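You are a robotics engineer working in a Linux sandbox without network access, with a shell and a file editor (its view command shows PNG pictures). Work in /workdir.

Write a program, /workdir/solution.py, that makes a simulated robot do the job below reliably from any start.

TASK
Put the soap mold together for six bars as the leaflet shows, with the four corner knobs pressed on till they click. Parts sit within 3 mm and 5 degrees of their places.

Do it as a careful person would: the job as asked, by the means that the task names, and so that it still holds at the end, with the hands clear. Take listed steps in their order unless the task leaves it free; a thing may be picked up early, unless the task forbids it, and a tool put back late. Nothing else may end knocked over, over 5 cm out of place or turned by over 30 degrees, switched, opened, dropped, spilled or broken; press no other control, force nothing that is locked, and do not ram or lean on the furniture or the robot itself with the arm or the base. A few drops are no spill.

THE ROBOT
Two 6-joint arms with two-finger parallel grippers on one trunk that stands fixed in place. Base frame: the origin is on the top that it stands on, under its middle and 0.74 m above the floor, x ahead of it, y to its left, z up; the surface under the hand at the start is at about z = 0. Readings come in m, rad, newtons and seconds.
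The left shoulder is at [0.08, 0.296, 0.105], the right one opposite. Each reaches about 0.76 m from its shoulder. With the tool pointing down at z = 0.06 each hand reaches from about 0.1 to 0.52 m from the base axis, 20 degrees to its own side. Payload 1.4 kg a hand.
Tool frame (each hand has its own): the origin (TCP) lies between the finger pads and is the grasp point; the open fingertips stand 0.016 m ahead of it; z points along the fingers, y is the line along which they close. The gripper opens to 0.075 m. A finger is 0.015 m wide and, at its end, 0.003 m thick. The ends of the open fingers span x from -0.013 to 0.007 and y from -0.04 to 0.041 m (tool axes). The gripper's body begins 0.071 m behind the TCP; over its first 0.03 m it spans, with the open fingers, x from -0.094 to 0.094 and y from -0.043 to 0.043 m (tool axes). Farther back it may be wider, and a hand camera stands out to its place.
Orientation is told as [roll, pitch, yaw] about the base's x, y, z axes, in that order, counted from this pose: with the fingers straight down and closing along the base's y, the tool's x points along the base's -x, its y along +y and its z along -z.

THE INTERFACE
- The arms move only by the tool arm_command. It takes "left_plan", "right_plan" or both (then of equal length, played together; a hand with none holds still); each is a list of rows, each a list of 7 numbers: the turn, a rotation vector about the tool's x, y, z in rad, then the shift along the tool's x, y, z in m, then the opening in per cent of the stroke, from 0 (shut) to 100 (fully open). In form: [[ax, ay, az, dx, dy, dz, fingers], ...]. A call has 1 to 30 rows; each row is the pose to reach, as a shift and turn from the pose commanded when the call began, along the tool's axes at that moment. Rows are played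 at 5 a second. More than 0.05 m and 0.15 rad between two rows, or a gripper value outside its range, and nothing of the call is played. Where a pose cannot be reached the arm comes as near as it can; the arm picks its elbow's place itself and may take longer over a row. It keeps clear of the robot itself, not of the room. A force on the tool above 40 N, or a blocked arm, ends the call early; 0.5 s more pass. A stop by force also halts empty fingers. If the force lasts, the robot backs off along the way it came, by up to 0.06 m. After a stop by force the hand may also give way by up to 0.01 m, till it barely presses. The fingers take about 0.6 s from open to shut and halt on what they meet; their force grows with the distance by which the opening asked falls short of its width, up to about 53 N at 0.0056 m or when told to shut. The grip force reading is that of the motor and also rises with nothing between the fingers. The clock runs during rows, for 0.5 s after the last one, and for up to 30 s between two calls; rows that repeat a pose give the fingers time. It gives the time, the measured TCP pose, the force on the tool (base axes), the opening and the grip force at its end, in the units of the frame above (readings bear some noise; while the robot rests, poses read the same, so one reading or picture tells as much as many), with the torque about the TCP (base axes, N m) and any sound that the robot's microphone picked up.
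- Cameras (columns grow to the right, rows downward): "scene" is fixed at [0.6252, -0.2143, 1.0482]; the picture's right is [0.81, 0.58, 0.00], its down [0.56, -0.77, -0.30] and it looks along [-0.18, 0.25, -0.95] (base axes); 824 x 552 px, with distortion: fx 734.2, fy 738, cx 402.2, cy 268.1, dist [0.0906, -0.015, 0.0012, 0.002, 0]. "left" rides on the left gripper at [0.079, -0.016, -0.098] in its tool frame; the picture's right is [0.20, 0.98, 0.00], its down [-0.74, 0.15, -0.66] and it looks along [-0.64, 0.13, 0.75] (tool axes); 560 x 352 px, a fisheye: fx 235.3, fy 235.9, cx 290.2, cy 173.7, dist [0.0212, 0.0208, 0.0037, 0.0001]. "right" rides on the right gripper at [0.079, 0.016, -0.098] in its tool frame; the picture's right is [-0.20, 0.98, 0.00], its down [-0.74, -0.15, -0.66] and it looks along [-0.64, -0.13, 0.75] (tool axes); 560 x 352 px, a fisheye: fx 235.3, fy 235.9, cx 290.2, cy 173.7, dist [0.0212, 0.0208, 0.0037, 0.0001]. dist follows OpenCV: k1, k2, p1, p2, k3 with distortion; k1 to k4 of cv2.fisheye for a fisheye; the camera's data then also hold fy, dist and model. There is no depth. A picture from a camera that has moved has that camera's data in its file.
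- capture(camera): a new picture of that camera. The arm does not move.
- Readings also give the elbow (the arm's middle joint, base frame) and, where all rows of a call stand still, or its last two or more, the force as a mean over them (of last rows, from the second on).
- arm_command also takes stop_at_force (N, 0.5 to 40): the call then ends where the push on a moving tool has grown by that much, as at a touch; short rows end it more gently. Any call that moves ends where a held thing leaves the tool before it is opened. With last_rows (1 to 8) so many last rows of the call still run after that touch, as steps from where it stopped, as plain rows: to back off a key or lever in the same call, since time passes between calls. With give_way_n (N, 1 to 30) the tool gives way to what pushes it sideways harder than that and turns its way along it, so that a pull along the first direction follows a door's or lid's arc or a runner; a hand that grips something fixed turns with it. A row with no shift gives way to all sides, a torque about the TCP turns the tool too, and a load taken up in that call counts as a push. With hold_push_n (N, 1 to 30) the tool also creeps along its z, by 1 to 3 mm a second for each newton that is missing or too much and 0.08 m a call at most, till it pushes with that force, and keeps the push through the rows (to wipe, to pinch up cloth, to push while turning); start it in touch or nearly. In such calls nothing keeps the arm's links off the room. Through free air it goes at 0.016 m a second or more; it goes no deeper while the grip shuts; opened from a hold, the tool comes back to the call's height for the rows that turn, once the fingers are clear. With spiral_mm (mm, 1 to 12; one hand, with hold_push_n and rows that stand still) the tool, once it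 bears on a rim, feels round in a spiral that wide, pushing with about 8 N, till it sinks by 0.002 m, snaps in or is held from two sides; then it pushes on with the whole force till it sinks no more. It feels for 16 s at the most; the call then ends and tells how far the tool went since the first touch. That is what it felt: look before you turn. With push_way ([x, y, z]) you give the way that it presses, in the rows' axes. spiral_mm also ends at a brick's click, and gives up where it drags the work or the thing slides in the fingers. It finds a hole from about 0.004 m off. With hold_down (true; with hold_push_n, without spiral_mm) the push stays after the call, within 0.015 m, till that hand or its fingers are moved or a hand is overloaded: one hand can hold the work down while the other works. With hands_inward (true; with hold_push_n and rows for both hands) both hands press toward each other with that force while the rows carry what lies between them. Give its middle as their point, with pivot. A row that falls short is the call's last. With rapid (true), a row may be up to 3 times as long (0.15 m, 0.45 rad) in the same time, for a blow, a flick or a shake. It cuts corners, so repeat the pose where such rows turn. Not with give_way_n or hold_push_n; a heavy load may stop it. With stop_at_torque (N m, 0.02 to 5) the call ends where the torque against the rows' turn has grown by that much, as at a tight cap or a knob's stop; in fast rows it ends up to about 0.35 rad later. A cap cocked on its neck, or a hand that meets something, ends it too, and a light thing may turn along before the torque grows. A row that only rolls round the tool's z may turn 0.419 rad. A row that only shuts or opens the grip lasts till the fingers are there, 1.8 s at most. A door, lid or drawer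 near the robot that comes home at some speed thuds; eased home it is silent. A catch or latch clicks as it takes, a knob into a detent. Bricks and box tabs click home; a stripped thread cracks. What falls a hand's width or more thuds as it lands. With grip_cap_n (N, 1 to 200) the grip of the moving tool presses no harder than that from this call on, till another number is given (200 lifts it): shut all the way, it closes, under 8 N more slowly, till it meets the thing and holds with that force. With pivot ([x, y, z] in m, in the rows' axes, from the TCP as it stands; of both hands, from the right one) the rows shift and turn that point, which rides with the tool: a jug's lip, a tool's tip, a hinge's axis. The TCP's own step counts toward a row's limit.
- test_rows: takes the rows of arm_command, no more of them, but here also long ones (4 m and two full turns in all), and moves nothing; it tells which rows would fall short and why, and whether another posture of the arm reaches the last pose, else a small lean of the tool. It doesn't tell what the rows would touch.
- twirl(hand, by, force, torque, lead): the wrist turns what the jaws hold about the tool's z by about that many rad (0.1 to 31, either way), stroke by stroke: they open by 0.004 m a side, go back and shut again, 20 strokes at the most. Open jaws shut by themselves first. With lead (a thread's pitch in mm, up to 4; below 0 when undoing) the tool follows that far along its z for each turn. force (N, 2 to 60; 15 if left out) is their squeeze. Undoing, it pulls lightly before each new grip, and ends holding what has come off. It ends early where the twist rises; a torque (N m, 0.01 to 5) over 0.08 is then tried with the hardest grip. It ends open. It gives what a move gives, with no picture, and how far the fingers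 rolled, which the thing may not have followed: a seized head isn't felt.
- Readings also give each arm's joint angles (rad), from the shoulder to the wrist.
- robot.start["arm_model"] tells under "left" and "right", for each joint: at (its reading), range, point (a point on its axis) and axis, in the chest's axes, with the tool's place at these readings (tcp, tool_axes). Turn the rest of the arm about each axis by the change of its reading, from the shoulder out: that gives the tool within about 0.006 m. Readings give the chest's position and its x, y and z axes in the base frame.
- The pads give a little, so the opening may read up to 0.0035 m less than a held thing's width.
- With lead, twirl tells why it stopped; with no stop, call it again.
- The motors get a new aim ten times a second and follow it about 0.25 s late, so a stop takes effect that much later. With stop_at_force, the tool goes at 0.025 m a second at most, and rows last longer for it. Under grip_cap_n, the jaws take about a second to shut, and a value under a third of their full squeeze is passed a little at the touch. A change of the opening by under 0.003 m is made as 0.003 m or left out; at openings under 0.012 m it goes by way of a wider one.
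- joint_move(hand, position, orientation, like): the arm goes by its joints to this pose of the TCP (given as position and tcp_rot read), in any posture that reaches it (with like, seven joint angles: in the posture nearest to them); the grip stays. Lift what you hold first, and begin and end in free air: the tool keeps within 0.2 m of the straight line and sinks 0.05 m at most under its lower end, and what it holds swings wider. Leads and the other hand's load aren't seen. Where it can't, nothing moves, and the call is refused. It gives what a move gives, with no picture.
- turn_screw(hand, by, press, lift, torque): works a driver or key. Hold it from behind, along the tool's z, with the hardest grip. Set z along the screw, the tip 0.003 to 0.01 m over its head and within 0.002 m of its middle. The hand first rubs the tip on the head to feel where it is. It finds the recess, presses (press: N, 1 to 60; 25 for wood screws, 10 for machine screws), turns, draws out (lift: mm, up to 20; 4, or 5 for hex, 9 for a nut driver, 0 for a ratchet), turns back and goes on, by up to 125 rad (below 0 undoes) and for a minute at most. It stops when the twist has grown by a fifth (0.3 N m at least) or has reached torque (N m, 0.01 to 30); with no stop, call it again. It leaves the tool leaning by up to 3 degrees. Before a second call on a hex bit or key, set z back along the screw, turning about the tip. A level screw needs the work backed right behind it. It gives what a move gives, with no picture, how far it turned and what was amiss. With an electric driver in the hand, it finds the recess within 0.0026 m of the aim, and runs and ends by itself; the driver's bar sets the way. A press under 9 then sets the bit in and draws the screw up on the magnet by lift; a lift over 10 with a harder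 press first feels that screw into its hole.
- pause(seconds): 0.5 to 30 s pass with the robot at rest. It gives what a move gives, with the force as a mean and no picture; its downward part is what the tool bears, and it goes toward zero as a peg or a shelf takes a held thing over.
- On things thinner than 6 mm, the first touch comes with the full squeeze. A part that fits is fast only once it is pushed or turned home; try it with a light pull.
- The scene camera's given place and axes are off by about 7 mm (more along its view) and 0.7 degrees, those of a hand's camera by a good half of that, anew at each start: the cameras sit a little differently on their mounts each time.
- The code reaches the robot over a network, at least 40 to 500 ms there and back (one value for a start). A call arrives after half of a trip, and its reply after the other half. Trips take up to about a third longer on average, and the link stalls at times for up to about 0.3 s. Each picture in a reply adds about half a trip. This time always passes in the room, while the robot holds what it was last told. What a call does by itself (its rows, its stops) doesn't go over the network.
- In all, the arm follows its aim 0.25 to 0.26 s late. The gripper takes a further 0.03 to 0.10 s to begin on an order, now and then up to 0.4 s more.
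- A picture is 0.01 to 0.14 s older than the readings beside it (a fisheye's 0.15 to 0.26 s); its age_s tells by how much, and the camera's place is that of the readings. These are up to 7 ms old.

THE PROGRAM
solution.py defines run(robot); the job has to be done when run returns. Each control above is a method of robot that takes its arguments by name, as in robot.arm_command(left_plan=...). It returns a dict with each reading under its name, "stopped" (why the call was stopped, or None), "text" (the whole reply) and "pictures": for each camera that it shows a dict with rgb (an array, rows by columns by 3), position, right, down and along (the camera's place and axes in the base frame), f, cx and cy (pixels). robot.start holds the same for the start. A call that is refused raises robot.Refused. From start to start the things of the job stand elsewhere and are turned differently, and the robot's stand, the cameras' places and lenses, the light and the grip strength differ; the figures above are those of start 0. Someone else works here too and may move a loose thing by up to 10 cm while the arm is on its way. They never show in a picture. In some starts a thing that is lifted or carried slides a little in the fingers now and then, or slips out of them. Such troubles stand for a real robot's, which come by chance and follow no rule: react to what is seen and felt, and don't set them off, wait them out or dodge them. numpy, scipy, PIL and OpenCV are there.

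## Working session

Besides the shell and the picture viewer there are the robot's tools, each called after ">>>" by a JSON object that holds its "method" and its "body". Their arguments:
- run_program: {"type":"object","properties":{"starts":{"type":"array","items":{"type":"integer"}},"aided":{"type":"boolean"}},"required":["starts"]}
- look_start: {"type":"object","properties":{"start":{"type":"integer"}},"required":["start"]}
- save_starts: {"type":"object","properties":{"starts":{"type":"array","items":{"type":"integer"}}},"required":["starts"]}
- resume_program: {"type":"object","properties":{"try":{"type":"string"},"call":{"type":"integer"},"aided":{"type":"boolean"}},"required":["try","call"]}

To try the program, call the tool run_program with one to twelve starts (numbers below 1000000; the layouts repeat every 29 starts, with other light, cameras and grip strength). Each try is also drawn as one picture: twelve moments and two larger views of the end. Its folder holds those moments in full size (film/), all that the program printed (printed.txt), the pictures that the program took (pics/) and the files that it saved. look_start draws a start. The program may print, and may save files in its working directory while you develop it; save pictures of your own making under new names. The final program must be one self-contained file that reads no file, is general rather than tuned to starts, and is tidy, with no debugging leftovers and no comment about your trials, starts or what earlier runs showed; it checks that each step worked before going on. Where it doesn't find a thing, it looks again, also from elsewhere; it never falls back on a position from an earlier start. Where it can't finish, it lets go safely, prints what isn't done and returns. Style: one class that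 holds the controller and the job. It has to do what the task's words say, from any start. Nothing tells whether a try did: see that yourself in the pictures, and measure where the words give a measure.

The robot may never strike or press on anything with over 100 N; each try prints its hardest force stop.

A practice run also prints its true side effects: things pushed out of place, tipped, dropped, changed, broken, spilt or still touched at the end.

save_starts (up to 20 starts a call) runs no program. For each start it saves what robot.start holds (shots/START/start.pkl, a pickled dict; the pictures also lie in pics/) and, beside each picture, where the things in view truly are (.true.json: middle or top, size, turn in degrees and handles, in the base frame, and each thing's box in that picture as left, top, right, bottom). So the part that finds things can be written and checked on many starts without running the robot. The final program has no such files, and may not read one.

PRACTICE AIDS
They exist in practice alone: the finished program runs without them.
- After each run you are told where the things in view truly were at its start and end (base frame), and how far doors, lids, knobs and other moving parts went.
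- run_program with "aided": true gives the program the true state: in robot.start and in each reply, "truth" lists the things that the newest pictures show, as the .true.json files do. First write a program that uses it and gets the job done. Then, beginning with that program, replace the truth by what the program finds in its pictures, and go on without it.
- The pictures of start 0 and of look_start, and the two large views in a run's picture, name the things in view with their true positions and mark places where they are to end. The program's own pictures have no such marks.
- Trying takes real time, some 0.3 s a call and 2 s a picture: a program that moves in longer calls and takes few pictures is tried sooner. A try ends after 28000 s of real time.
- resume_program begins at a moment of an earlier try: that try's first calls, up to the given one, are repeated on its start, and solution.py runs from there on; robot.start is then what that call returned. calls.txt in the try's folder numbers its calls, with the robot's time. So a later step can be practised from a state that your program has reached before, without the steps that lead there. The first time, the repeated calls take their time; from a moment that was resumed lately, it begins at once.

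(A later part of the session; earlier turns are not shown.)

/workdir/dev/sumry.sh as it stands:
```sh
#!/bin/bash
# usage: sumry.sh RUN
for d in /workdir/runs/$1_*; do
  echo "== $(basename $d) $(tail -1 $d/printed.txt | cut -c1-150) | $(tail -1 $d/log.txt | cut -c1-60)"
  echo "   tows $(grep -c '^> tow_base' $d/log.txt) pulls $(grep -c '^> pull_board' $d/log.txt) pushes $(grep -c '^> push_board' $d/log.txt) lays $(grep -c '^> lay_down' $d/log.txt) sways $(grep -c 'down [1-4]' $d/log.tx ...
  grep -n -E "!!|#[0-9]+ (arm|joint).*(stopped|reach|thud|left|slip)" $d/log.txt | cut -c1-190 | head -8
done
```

>>> {"method": "run_program", "body": {"starts": [0,3,9,12,13,19,22,27,28,25], "aided": true}}

```text
start 0: the program ran to its end; ended at 746 s after 403 calls; force stops 0; side effects: none; picture: runs/017_start0/film.png
truly, at the start (base frame, m): soap mold base middle [0.538, -0.007, 0.042], turned -95.0 degrees; long mold wall middle [0.779, 0.03, 0.035], turned 2.0 degrees; short mold wall middle [0.157, 0.139, 0.035], turned 86.0 degrees; cross divider middle [0.26, 0.131, 0.045], turned 86.0 degrees; long mold wall middle [0.776, 0.1, 0.035], turned 2.0 degrees; short mold wall middle [0.208, 0.135, 0.035], turned 86.0 degrees; cross divider middle [0.312, 0.127, 0.045], turned 86.0 degrees; long divider middle [0.773, 0.17, 0.035], turned 2.0 degrees; corner knob middle [0.145, -0.006, 0.019], turned 118.0 degrees; corner knob middle [0.2, 0.025, 0.019], turned -4.0 degrees; corner knob middle [0.117, 0.109, 0.019], turned 144.0 degrees; corner knob middle [0.352, 0.142, 0.015], turned 154.0 degrees; soap mold leaflet middle [0.491, 0.348, 0.133], turned 0.0 degrees; parts board middle [0.225, 0.089, 0.012], turned -4.0 degrees; parts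 board middle [0.776, 0.095, 0.012], turned 2.0 degrees
truly, at the end (base frame, m): soap mold base middle [0.413, -0.177, 0.042], turned -45.0 degrees; long mold wall middle [0.373, -0.217, 0.047], turned -45.0 degrees; short mold wall middle [0.349, -0.113, 0.047], turned 45.0 degrees; cross divider middle [0.393, -0.157, 0.057], turned 45.0 degrees; long mold wall middle [0.453, -0.137, 0.047], turned -45.0 degrees; short mold wall middle [0.477, -0.241, 0.047], turned 45.0 degrees; cross divider middle [0.434, -0.198, 0.057], turned 45.0 degrees; long divider middle [0.414, -0.177, 0.047], turned -45.0 degrees; corner knob middle [0.31, -0.153, 0.081], turned 72.0 degrees; corner knob middle [0.437, -0.28, 0.081], turned -65.0 degrees; corner knob middle [0.39, -0.074, 0.081], turned 53.0 degrees; corner knob middle [0.516, -0.201, 0.081], turned -115.0 degrees; soap mold leaflet middle [0.491, 0.348, 0.133], turned 0.0 degrees; parts board middle [0.222, 0.084, 0.012], turned -5.0 degrees
The mold is put together.

start 3: the program ran to its end; ended at 1123 s after 468 calls; force stops 0; side effects: none; picture: runs/017_start3/film.png
truly, at the start (base frame, m): soap mold base middle [0.486, 0.03, 0.042], turned -173.0 degrees; long mold wall middle [0.78, 0.02, 0.035], turned 12.0 degrees; short mold wall middle [0.153, 0.138, 0.035], turned 90.0 degrees; cross divider middle [0.257, 0.138, 0.045], turned 90.0 degrees; long mold wall middle [0.765, 0.088, 0.035], turned 12.0 degrees; short mold wall middle [0.205, 0.138, 0.035], turned 90.0 degrees; cross divider middle [0.309, 0.138, 0.045], turned 90.0 degrees; long divider middle [0.751, 0.157, 0.035], turned 12.0 degrees; corner knob middle [0.094, 0.158, 0.009], turned 162.0 degrees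; corner knob middle [0.101, 0.077, 0.014], turned -115.0 degrees; corner knob middle [0.122, 0.009, 0.019], turned -9.0 degrees; corner knob middle [0.309, 0.028, 0.019], turned 0.0 degrees; soap mold leaflet middle [0.521, 0.348, 0.133], turned 0.0 degrees; parts board middle [0.225, 0.093, 0.012], turned 0.0 degrees; parts board middle [0.766, 0.084, 0.012], turned 12.0 degrees
truly, at the end (base frame, m): soap mold base middle [0.463, -0.158, 0.042], turned 132.0 degrees; long mold wall middle [0.422, -0.196, 0.047], turned -48.0 degrees; short mold wall middle [0.403, -0.091, 0.047], turned 42.0 degrees; cross divider middle [0.445, -0.137, 0.057], turned 42.0 degrees; long mold wall middle [0.506, -0.121, 0.047], turned -48.0 degrees; short mold wall middle [0.523, -0.225, 0.047], turned 42.0 degrees; cross divider middle [0.483, -0.18, 0.057], turned 42.0 degrees; long divider middle [0.464, -0.159, 0.047], turned -48.0 degrees; corner knob middle [0.094, 0.158, 0.009], turned 162.0 degrees; corner knob middle [0.445, -0.054, 0.081], turned -167.0 degrees; corner knob middle [0.362, -0.128, 0.081], turned -58.0 degrees; corner knob middle [0.482, -0.262, 0.081], turned -49.0 degrees; parts board middle [0.225, 0.093, 0.012], turned 0.0 degrees; soap mold leaflet middle [0.521, 0.348, 0.133], turned 0.0 degrees
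KeyError: 'too many mishaps'

start 9: the program ran to its end; ended at 867 s after 473 calls; force stops 0; side effects: none; picture: runs/017_start9/film.png
truly, at the start (base frame, m): soap mold base middle [0.494, 0.001, 0.042], turned -112.0 degrees; long mold wall middle [0.766, 0.041, 0.035], turned 0.0 degrees; short mold wall middle [0.153, 0.138, 0.035], turned 90.0 degrees; cross divider middle [0.257, 0.138, 0.045], turned 90.0 degrees; long mold wall middle [0.766, 0.111, 0.035], turned 0.0 degrees; short mold wall middle [0.205, 0.138, 0.035], turned 90.0 degrees; cross divider middle [0.309, 0.138, 0.045], turned 90.0 degrees; long divider middle [0.765, 0.181, 0.035], turned 0.0 degrees; corner knob middle [0.126, -0.007, 0.019], turned -67.0 degrees; corner knob middle [0.093, 0.047, 0.014], turned 84.0 degrees; corner knob middle [0.113, 0.143, 0.019], turned -32.0 degrees; corner knob middle [0.349, 0.154, 0.015], turned -1.0 degrees; soap mold leaflet middle [0.492, 0.344, 0.133], turned 1.0 degrees; parts board middle [0.225, 0.093, 0.012], turned 0.0 degrees
truly, at the end (base frame, m): soap mold base middle [0.421, -0.164, 0.042], turned -59.0 degrees; long mold wall middle [0.47, -0.136, 0.047], turned -59.0 degrees; short mold wall middle [0.374, -0.087, 0.047], turned 31.0 degrees; cross divider middle [0.406, -0.14, 0.057], turned 31.0 degrees; long mold wall middle [0.372, -0.193, 0.047], turned -59.0 degrees; short mold wall middle [0.468, -0.242, 0.047], turned 31.0 degrees; cross divider middle [0.437, -0.189, 0.057], turned 30.0 degrees; long divider middle [0.421, -0.164, 0.047], turned -59.0 degrees; corner knob middle [0.327, -0.115, 0.081], turned -114.0 degrees; corner knob middle [0.423, -0.058, 0.081], turned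 -53.0 degrees; corner knob middle [0.418, -0.27, 0.081], turned -140.0 degrees; corner knob middle [0.515, -0.213, 0.081], turned 92.0 degrees; soap mold leaflet middle [0.492, 0.344, 0.133], turned 1.0 degrees; parts board middle [0.216, 0.089, 0.012], turned -4.0 degrees
The mold is put together.

start 12: the program ran to its end; ended at 638 s after 304 calls; force stops 0; side effects: none; picture: runs/017_start12/film.png
truly, at the start (base frame, m): soap mold base middle [0.485, -0.003, 0.042], turned 120.0 degrees; long mold wall middle [0.785, 0.03, 0.035], turned 3.0 degrees; short mold wall middle [0.153, 0.138, 0.035], turned 90.0 degrees; cross divider middle [0.257, 0.138, 0.045], turned 90.0 degrees; long mold wall middle [0.781, 0.1, 0.035], turned 3.0 degrees; short mold wall middle [0.205, 0.138, 0.035], turned 90.0 degrees; cross divider middle [0.309, 0.138, 0.045], turned 90.0 degrees; long divider middle [0.777, 0.17, 0.035], turned 3.0 degrees; corner knob middle [0.118, 0.088, 0.019], turned 108.0 degrees; corner knob middle [0.205, 0.058, 0.019], turned -160.0 degrees; corner knob middle [0.095, 0.176, 0.009], turned 26.0 degrees; corner knob middle [0.309, 0.028, 0.019], turned 0.0 degrees; soap mold leaflet middle [0.502, 0.343, 0.133], turned -3.0 degrees; parts board middle [0.225, 0.093, 0.012], turned 0.0 degrees; parts board middle [0.781, 0.095, 0.012], turned 3.0 degrees
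truly, at the end (base frame, m): soap mold base middle [0.443, -0.194, 0.042], turned 120.0 degrees; long mold wall middle [0.493, -0.166, 0.047], turned -60.0 degrees; short mold wall middle [0.399, -0.116, 0.047], turned 30.0 degrees; cross divider middle [0.429, -0.169, 0.057], turned 30.0 degrees; long mold wall middle [0.395, -0.221, 0.047], turned -60.0 degrees; short mold wall middle [0.49, -0.272, 0.047], turned 30.0 degrees; cross divider middle [0.305, 0.137, 0.045], turned 89.0 degrees; long divider middle [0.444, -0.194, 0.047], turned -60.0 degrees; corner knob middle [0.116, 0.089, 0.019], turned 108.0 degrees; corner knob middle [0.203, 0.058, 0.019], turned -160.0 degrees; corner knob middle [0.094, 0.176, 0.009], turned 24.0 degrees; corner knob middle [0.307, 0.027, 0.019], turned -1.0 degrees; parts board middle [0.222, 0.092, 0.012], turned -1.0 degrees; soap mold leaflet middle [0.502, 0.343, 0.133], turned -3.0 degrees; parts board middle [0.621, 0.083, 0.012], turned -2.0 degrees
KeyError: 'too many mishaps'

start 13: the program ran to its end; ended at 924 s after 461 calls; force stops 0; side effects: none; picture: runs/017_start13/film.png
truly, at the start (base frame, m): soap mold base middle [0.48, 0.008, 0.042], turned -106.0 degrees; long mold wall middle [0.758, 0.029, 0.035], turned 9.0 degrees; short mold wall middle [0.153, 0.138, 0.035], turned 90.0 degrees; cross divider middle [0.257, 0.138, 0.045], turned 90.0 degrees; long mold wall middle [0.747, 0.098, 0.035], turned 9.0 degrees; short mold wall middle [0.205, 0.138, 0.035], turned 90.0 degrees; cross divider middle [0.309, 0.138, 0.045], turned 90.0 degrees; long divider middle [0.736, 0.167, 0.035], turned 9.0 degrees; corner knob middle [0.117, 0.181, 0.019], turned -150.0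 degrees; corner knob middle [0.249, 0.036, 0.019], turned 72.0 degrees; corner knob middle [0.09, 0.079, 0.014], turned -87.0 degrees; corner knob middle [0.348, -0.007, 0.015], turned 71.0 degrees; soap mold leaflet middle [0.5, 0.343, 0.133], turned 0.0 degrees; parts board middle [0.225, 0.093, 0.012], turned 0.0 degrees; parts board middle [0.748, 0.093, 0.012], turned 9.0 degrees
truly, at the end (base frame, m): soap mold base middle [0.448, -0.154, 0.042], turned -56.0 degrees; long mold wall middle [0.494, -0.122, 0.047], turned -56.0 degrees; short mold wall middle [0.397, -0.079, 0.047], turned 34.0 degrees; cross divider middle [0.431, -0.129, 0.057], turned 34.0 degrees; long mold wall middle [0.401, -0.185, 0.047], turned -56.0 degrees; short mold wall middle [0.498, -0.228, 0.047], turned 34.0 degrees; cross divider middle [0.464, -0.177, 0.057], turned 34.0 degrees; long divider middle [0.448, -0.154, 0.047], turned -56.0 degrees; corner knob middle [0.544, -0.197, 0.081], turned 78.0 degrees; corner knob middle [0.351, -0.11, 0.081], turned 45.0 degrees; corner knob middle [0.451, -0.26, 0.081], turned -99.0 degrees; corner knob middle [0.444, -0.048, 0.081], turned 47.0 degrees; soap mold leaflet middle [0.5, 0.343, 0.133], turned 0.0 degrees; parts board middle [0.218, 0.102, 0.012], turned 0.0 degrees
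The mold is put together.

start 19: the program ran to its end; ended at 1007 s after 515 calls; force stops 0; side effects: none; picture: runs/017_start19/film.png
truly, at the start (base frame, m): soap mold base middle [0.505, 0.094, 0.042], turned 170.0 degrees; long mold wall middle [0.795, 0.041, 0.035], turned 1.0 degrees; short mold wall middle [0.153, 0.138, 0.035], turned 90.0 degrees; cross divider middle [0.257, 0.138, 0.045], turned 90.0 degrees; long mold wall middle [0.794, 0.111, 0.035], turned 1.0 degrees; short mold wall middle [0.205, 0.138, 0.035], turned 90.0 degrees; cross divider middle [0.309, 0.138, 0.045], turned 90.0 degrees; long divider middle [0.793, 0.181, 0.035], turned 1.0 degrees; corner knob middle [0.134, 0.056, 0.019], turned -69.0 degrees; corner knob middle [0.35, 0.208, 0.014], turned 14.0 degrees; corner knob middle [0.22, 0.023, 0.019], turned -90.0 degrees; corner knob middle [0.309, 0.028, 0.019], turned 0.0 degrees; soap mold leaflet middle [0.529, 0.347, 0.133], turned 0.0 degrees; parts board middle [0.225, 0.093, 0.012], turned 0.0 degrees; parts board middle [0.794, 0.106, 0.012], turned 1.0 degrees
truly, at the end (base frame, m): soap mold base middle [0.426, -0.149, 0.042], turned 151.0 degrees; long mold wall middle [0.398, -0.198, 0.047], turned -29.0 degrees; short mold wall middle [0.346, -0.105, 0.047], turned 61.0 degrees; cross divider middle [0.4, -0.135, 0.057], turned 61.0 degrees; long mold wall middle [0.453, -0.1, 0.047], turned -29.0 degrees; short mold wall middle [0.505, -0.192, 0.047], turned 61.0 degrees; cross divider middle [0.452, -0.163, 0.057], turned 61.0 degrees; long divider middle [0.426, -0.149, 0.047], turned -29.0 degrees; corner knob middle [0.32, -0.155, 0.081], turned -114.0 degrees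; corner knob middle [0.35, 0.208, 0.014], turned 14.0 degrees; corner knob middle [0.374, -0.056, 0.081], turned -120.0 degrees; corner knob middle [0.477, -0.241, 0.081], turned -45.0 degrees; parts board middle [0.224, 0.093, 0.012], turned 0.0 degrees; soap mold leaflet middle [0.529, 0.347, 0.133], turned 0.0 degrees; parts board middle [0.781, 0.098, 0.012], turned 0.0 degrees
KeyError: 'too many mishaps'

start 22: the program ran to its end; ended at 707 s after 383 calls; force stops 0; side effects: none; picture: runs/017_start22/film.png
truly, at the start (base frame, m): soap mold base middle [0.331, 0.217, 0.042], turned 20.0 degrees; long mold wall middle [0.335, -0.107, 0.035], turned -90.0 degrees; short mold wall middle [0.438, 0.547, 0.035], turned 0.0 degrees; cross divider middle [0.438, 0.443, 0.045], turned 0.0 degrees; long mold wall middle [0.405, -0.107, 0.035], turned -90.0 degrees; short mold wall middle [0.438, 0.495, 0.035], turned 0.0 degrees; cross divider middle [0.438, 0.391, 0.045], turned 0.0 degrees; long divider middle [0.475, -0.106, 0.035], turned -90.0 degrees; corner knob middle [0.379, 0.585, 0.019], turned -70.0 degrees; corner knob middle [0.295, 0.614, 0.014], turned 176.0 degrees; corner knob middle [0.352, 0.506, 0.019], turned 71.0 degrees; corner knob middle [0.31, 0.367, 0.019], turned -13.0 degrees; teal washcloth middle [0.355, -0.28, 0.023], its own corners [[0.35, -0.289, 0.003], [0.463, -0.302, 0.005], [0.404, -0.333, 0.036], [0.226, -0.307, 0.003]], 26% lying open; parts board middle [0.4, -0.107, 0.012], turned -90.0 degrees; parts board middle [0.393, 0.475, 0.012], turned -90.0 degrees
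truly, at the end (base frame, m): soap mold base middle [0.331, 0.217, 0.042], turned 20.0 degrees; long mold wall middle [0.312, 0.27, 0.047], turned 20.0 degrees; short mold wall middle [0.246, 0.187, 0.047], turned -70.0 degrees; cross divider middle [0.303, 0.207, 0.057], turned -71.0 degrees; long mold wall middle [0.349, 0.164, 0.047], turned 20.0 degrees; short mold wall middle [0.416, 0.247, 0.047], turned -71.0 degrees; cross divider middle [0.358, 0.227, 0.057], turned -70.0 degrees; long divider middle [0.331, 0.217, 0.047], turned 19.0 degrees; corner knob middle [0.265, 0.134, 0.081], turned -155.0 degrees; corner knob middle [0.227, 0.24, 0.081], turned 46.0 degrees; corner knob middle [0.435, 0.195, 0.081], turned 17.0 degrees; corner knob middle [0.397, 0.3, 0.081], turned -23.0 degrees; teal washcloth middle [0.355, -0.28, 0.023], its own corners [[0.35, -0.289, 0.003], [0.463, -0.302, 0.005], [0.404, -0.333, 0.036], [0.226, -0.307, 0.003]], 26% lying open; parts board middle [0.393, 0.474, 0.012], turned -90.0 degrees; parts board middle [0.399, -0.107, 0.012], turned -89.0 degrees
The mold is put together.

start 27: the program ran to its end; ended at 745 s after 393 calls; force stops 0; side effects: none; picture: runs/017_start27/film.png
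truly, at the start (base frame, m): soap mold base middle [0.504, 0.017, 0.042], turned -111.0 degrees; long mold wall middle [0.769, 0.04, 0.035], turned 3.0 degrees; short mold wall middle [0.153, 0.138, 0.035], turned 90.0 degrees; cross divider middle [0.257, 0.138, 0.045], turned 90.0 degrees; long mold wall middle [0.765, 0.11, 0.035], turned 3.0 degrees; short mold wall middle [0.205, 0.138, 0.035], turned 90.0 degrees; cross divider middle [0.309, 0.138, 0.045], turned 90.0 degrees; long divider middle [0.762, 0.18, 0.035], turned 3.0 degrees; corner knob middle [0.206, 0.223, 0.014], turned 171.0 degrees; corner knob middle [0.125, 0.012, 0.019], turned 84.0 degrees; corner knob middle [0.102, 0.1, 0.015], turned 71.0 degrees; corner knob middle [0.333, 0.012, 0.019], turned 150.0 degrees; soap mold leaflet middle [0.516, 0.349, 0.133], turned -1.0 degrees; parts board middle [0.225, 0.093, 0.012], turned 0.0 degrees; parts board middle [0.766, 0.105, 0.012], turned 3.0 degrees
truly, at the end (base frame, m): soap mold base middle [0.438, -0.145, 0.042], turned -58.0 degrees; long mold wall middle [0.485, -0.115, 0.047], turned -58.0 degrees; short mold wall middle [0.389, -0.069, 0.047], turned 32.0 degrees; cross divider middle [0.422, -0.12, 0.057], turned 32.0 degrees; long mold wall middle [0.39, -0.176, 0.047], turned -58.0 degrees; short mold wall middle [0.485, -0.222, 0.047], turned 32.0 degrees; cross divider middle [0.453, -0.17, 0.057], turned 32.0 degrees; long divider middle [0.437, -0.145, 0.047], turned -57.0 degrees; corner knob middle [0.206, 0.223, 0.014], turned 170.0 degrees; corner knob middle [0.439, -0.251, 0.081], turned 10.0 degrees; corner knob middle [-0.001, 0.109, 0.009], turned 62.0 degrees; corner knob middle [0.342, -0.099, 0.081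], turned 135.0 degrees; parts board middle [0.221, 0.091, 0.012], turned -2.0 degrees; soap mold leaflet middle [0.516, 0.349, 0.133], turned -1.0 degrees
KeyError: 'too many mishaps'

start 28: the program ran to its end; ended at 1504 s after 604 calls; force stops 0; side effects: mold spine is still touched; picture: runs/017_start28/film.png
truly, at the start (base frame, m): soap mold base middle [0.515, 0.019, 0.042], turned 105.0 degrees; long mold wall middle [0.789, 0.024, 0.035], turned 12.0 degrees; short mold wall middle [0.16, 0.139, 0.035], turned 89.0 degrees; cross divider middle [0.263, 0.137, 0.045], turned 89.0 degrees; long mold wall middle [0.774, 0.092, 0.035], turned 12.0 degrees; short mold wall middle [0.212, 0.138, 0.035], turned 89.0 degrees; cross divider middle [0.315, 0.136, 0.045], turned 89.0 degrees; long divider middle [0.76, 0.161, 0.035], turned 12.0 degrees; corner knob middle [0.336, -0.008, 0.019], turned 155.0 degrees; corner knob middle [0.209, 0.028, 0.019], turned -1.0 degrees; corner knob middle [0.354, 0.127, 0.015], turned 24.0 degrees; corner knob middle [0.16, 0.222, 0.015], turned -95.0 degrees; soap mold leaflet middle [0.495, 0.343, 0.133], turned 0.0 degrees; parts board middle [0.231, 0.093, 0.012], turned -1.0 degrees; parts board middle [0.776, 0.088, 0.012], turned 12.0 degrees
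truly, at the end (base frame, m): soap mold base middle [0.434, -0.175, 0.042], turned 116.0 degrees; long mold wall middle [0.484, -0.149, 0.047], turned -64.0 degrees; short mold wall middle [0.394, -0.093, 0.047], turned 26.0 degrees; cross divider middle [0.264, 0.137, 0.045], turned 89.0 degrees; long mold wall middle [0.383, -0.199, 0.047], turned -64.0 degrees; short mold wall middle [0.474, -0.256, 0.047], turned 26.0 degrees; cross divider middle [0.316, 0.136, 0.045], turned 89.0 degrees; long divider middle [0.431, -0.169, 0.065], turned -64.0 degrees; corner knob middle [0.209, 0.028, 0.019], turned -1.0 degrees; corner knob middle [0.354, 0.127, 0.015], turned 25.0 degrees; corner knob middle [0.16, 0.222, 0.015], turned -95.0 degrees; parts board middle [0.231, 0.093, 0.012], turned -1.0 degrees; parts board middle [0.613, 0.097, 0.012], turned 1.0 degrees
KeyError: 'too many mishaps'

start 25: the program ran to its end; ended at 483 s after 250 calls; force stops 0; side effects: none; picture: runs/017_start25/film.png
truly, at the start (base frame, m): soap mold base middle [0.423, 0.22, 0.042], turned -92.0 degrees; long mold wall middle [0.332, -0.087, 0.035], turned -87.0 degrees; short mold wall middle [0.438, 0.547, 0.035], turned 0.0 degrees; cross divider middle [0.438, 0.443, 0.045], turned 0.0 degrees; long mold wall middle [0.402, -0.084, 0.035], turned -87.0 degrees; short mold wall middle [0.438, 0.495, 0.035], turned 0.0 degrees; cross divider middle [0.438, 0.391, 0.045], turned 0.0 degrees; long divider middle [0.472, -0.081, 0.035], turned -87.0 degrees; corner knob middle [0.437, 0.598, 0.015], turned -63.0 degrees; corner knob middle [0.337, 0.535, 0.019], turned -29.0 degrees; corner knob middle [0.328, 0.443, 0.019], turned -90.0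 degrees; corner knob middle [0.328, 0.391, 0.019], turned -90.0 degrees; teal washcloth middle [0.355, -0.28, 0.023], its own corners [[0.35, -0.289, 0.003], [0.463, -0.302, 0.005], [0.404, -0.333, 0.036], [0.226, -0.307, 0.003]], 26% lying open; parts board middle [0.397, -0.084, 0.012], turned -87.0 degrees; parts board middle [0.393, 0.475, 0.012], turned -90.0 degrees
truly, at the end (base frame, m): soap mold base middle [0.423, 0.205, 0.042], turned -99.0 degrees; long mold wall middle [0.368, 0.213, 0.047], turned -99.0 degrees; short mold wall middle [0.437, 0.294, 0.047], turned -8.0 degrees; cross divider middle [0.428, 0.234, 0.057], turned -8.0 degrees; long mold wall middle [0.479, 0.196, 0.047], turned -99.0 degrees; short mold wall middle [0.409, 0.116, 0.047], turned -9.0 degrees; cross divider middle [0.419, 0.176, 0.057], turned -9.0 degrees; long divider middle [0.423, 0.205, 0.047], turned -99.0 degrees; corner knob middle [0.437, 0.598, 0.014], turned -64.0 degrees; corner knob middle [0.337, 0.535, 0.019], turned -29.0 degrees; corner knob middle [0.328, 0.443, 0.019], turned -90.0 degrees; corner knob middle [0.328, 0.391, 0.019], turned -90.0 degrees; soap mold leaflet middle [0.644, 0.231, 0.133], turned -89.0 degrees; parts board middle [0.397, -0.084, 0.012], turned -87.0 degrees; parts board middle [0.393, 0.474, 0.012], turned -90.0 degrees; teal washcloth middle [0.354, -0.279, 0.022], its own corners [[0.35, -0.289, 0.003], [0.464, -0.301, 0.006], [0.386, -0.334, 0.032], [0.226, -0.307, 0.003]], 28% lying open
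numpy.linalg.LinAlgError: SVD did not converge
```

```bash
cd /workdir; dev/sumry.sh 017
```

```text
== 017_start0 The mold is put together. | rss 264 calls 403 clock 745.5 cpu 97.629142937
   tows 1 pulls 1 pushes 1 lays 1 sways 1 press 20 16 12 20  ends 0.4 0.5 -0.1 -0.2 0.2  0.6 0.9  0.7 0.2 
== 017_start12 KeyError: 'too many mishaps' | rss 267 calls 304 clock 633.6 cpu 71.674756298
   tows 1 pulls 1 pushes 0 lays 0 sways 3 press  ends 0.1 1.2  0.2 0.4 0.9 
208:!! mishap the cross divider 3 is not where it was expected
222:!! mishap the cross divider 3 is not where it was expected
235:!! mishap the cross divider 3 is not where it was expected
248:!! mishap the cross divider 3 is not where it was expected
262:!! mishap the cross divider 3 is not where it was expected
275:!! mishap the cross divider 3 is not where it was expected
== 017_start13 The mold is put together. | rss 264 calls 461 clock 923.5 cpu 112.371304157
   tows 1 pulls 1 pushes 1 lays 1 sways 3 press 16 16 20 20  ends 0.2 0.5 -0.4 0.1 0.4 0.4 1.2 -0.4 -0.6 -0.6 -0.4 
316:!! mishap the right hand does not get at the knob 3
364:   #422 arm_command None ['right hand out of reach, approached as far as the arm can: row 3 (row 3: the arm would meet the other arm; short by 0.003 m and 0.0 rad)']
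365:!! mishap the right arm was stopped: it cannot go there
== 017_start19 KeyError: 'too many mishaps' | rss 271 calls 515 clock 1005.2 cpu 142.949094022
   tows 3 pulls 1 pushes 1 lays 0 sways 12 press 16 16 20  ends 0.3 0.7 -0.1 -0.2 -0.2 0.5 0.8 1.1 0.3 0.4 
384:!! mishap no hand gets at the knob 1
400:!! mishap no hand gets at the knob 1
416:!! mishap no hand gets at the knob 1
432:!! mishap no hand gets at the knob 1
448:!! mishap no hand gets at the knob 1
465:!! mishap no hand gets at the knob 1
== 017_start22 The mold is put together. | rss 256 calls 383 clock 706.6 cpu 82.123401934
   tows 0 pulls 0 pushes 0 lays 1 sways 2 press 16 24 20 16  ends 0.4 0.1 -0.4  0.2 0.4 0.8 0.5 0.2 -0.3  
255:!! mishap the knob 0 is not where it was expected
== 017_start25 numpy.linalg.LinAlgError: SVD did not converge | rss 256 calls 250 clock 481.5 cpu 57.619103768
   tows 1 pulls 0 pushes 0 lays 0 sways 2 press  ends 0.5 -0.7 -0.3 -0.2 0.4 1.1 
== 017_start27 KeyError: 'too many mishaps' | rss 262 calls 393 clock 738.6 cpu 102.059786229
   tows 1 pulls 1 pushes 1 lays 0 sways 5 press 16 20  ends -0.1 0.3 -0.1 -0.8 -0.1 0.6 0.4 0.6 0.2 
293:   #352 arm_command stopped in row 12 (left hand): the arm was blocked (forearm on something outside); the commanded pose is now the measured one []
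294:!! mishap the left arm was stopped: stopped in row 12 (left hand): the arm was blocked (forearm on something outside); the commanded pose is now the measured one
306:   #361 arm_command stopped in row 14 (left hand): the arm was blocked (forearm on something outside); the commanded pose is now the measured one []
307:!! mishap the left arm was stopped: stopped in row 14 (left hand): the arm was blocked (forearm on something outside); the commanded pose is now the measured one
319:   #370 arm_command stopped in row 16 (left hand): the arm was blocked; the commanded pose is now the measured one []
320:!! mishap the left arm was stopped: stopped in row 16 (left hand): the arm was blocked; the commanded pose is now the measured one
335:!! mishap the knob 0 is not where it was expected
347:!! mishap the left arm finds no clear way
== 017_start28 KeyError: 'too many mishaps' | rss 267 calls 604 clock 1498.7 cpu 177.557171545
   tows 2 pulls 1 pushes 0 lays 0 sways 71 press  ends 0.4 -0.1 -0.4 -0.6 
175:!! mishap the long divider 2 is not where it was expected
258:!! mishap the long divider 2 does not go in
312:!! mishap the long divider 2 does not go in
368:!! mishap the long divider 2 does not go in
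422:!! mishap the long divider 2 does not go in
478:!! mishap the long divider 2 does not go in
== 017_start3 KeyError: 'too many mishaps' | rss 264 calls 468 clock 1118.9 cpu 120.612384734
   tows 1 pulls 1 pushes 1 lays 1 sways 5 press 20 16 16  ends 0.3  -0.2 -0.3 -0.4 0.7 0.4 0.8  0.3 
343:   #398 arm_command None ["right hand out of reach, approached as far as the arm can: row 3 (row 3: the arm would meet the robot's body; short by 0.004 m and 0.0 rad)"]
344:!! mishap the right arm was stopped: it cannot go there
363:   #413 arm_command None ["right hand out of reach, approached as far as the arm can: row 2 (row 2: the arm would meet the robot's body; short by 0.003 m and 0.0 rad)"]
364:!! mishap the right arm was stopped: it cannot go there
368:   #418 arm_command None ['right hand out of reach, approached as far as the arm can: row 9 (row 9: the arm would meet the other arm; short by 0.012 m and 0.017 rad)']
369:!! mishap the right arm was stopped: it cannot go there
386:   #432 arm_command None ["right hand out of reach, approached as far as the arm can: row 25 (row 25: the arm would meet the robot's body; short by 0.009 m and 0.017 rad)"]
387:!! mishap the right arm was stopped: it cannot go there
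== 017_start9 The mold is put together. | rss 267 calls 473 clock 867.2 cpu 112.475598138
   tows 1 pulls 1 pushes 1 lays 2 sways 9 press 16 24 20 20  ends 0.6 1.5 -0.4 -0.4  0.1 0.8 0.2 0.1 0.5 -0.5 
```

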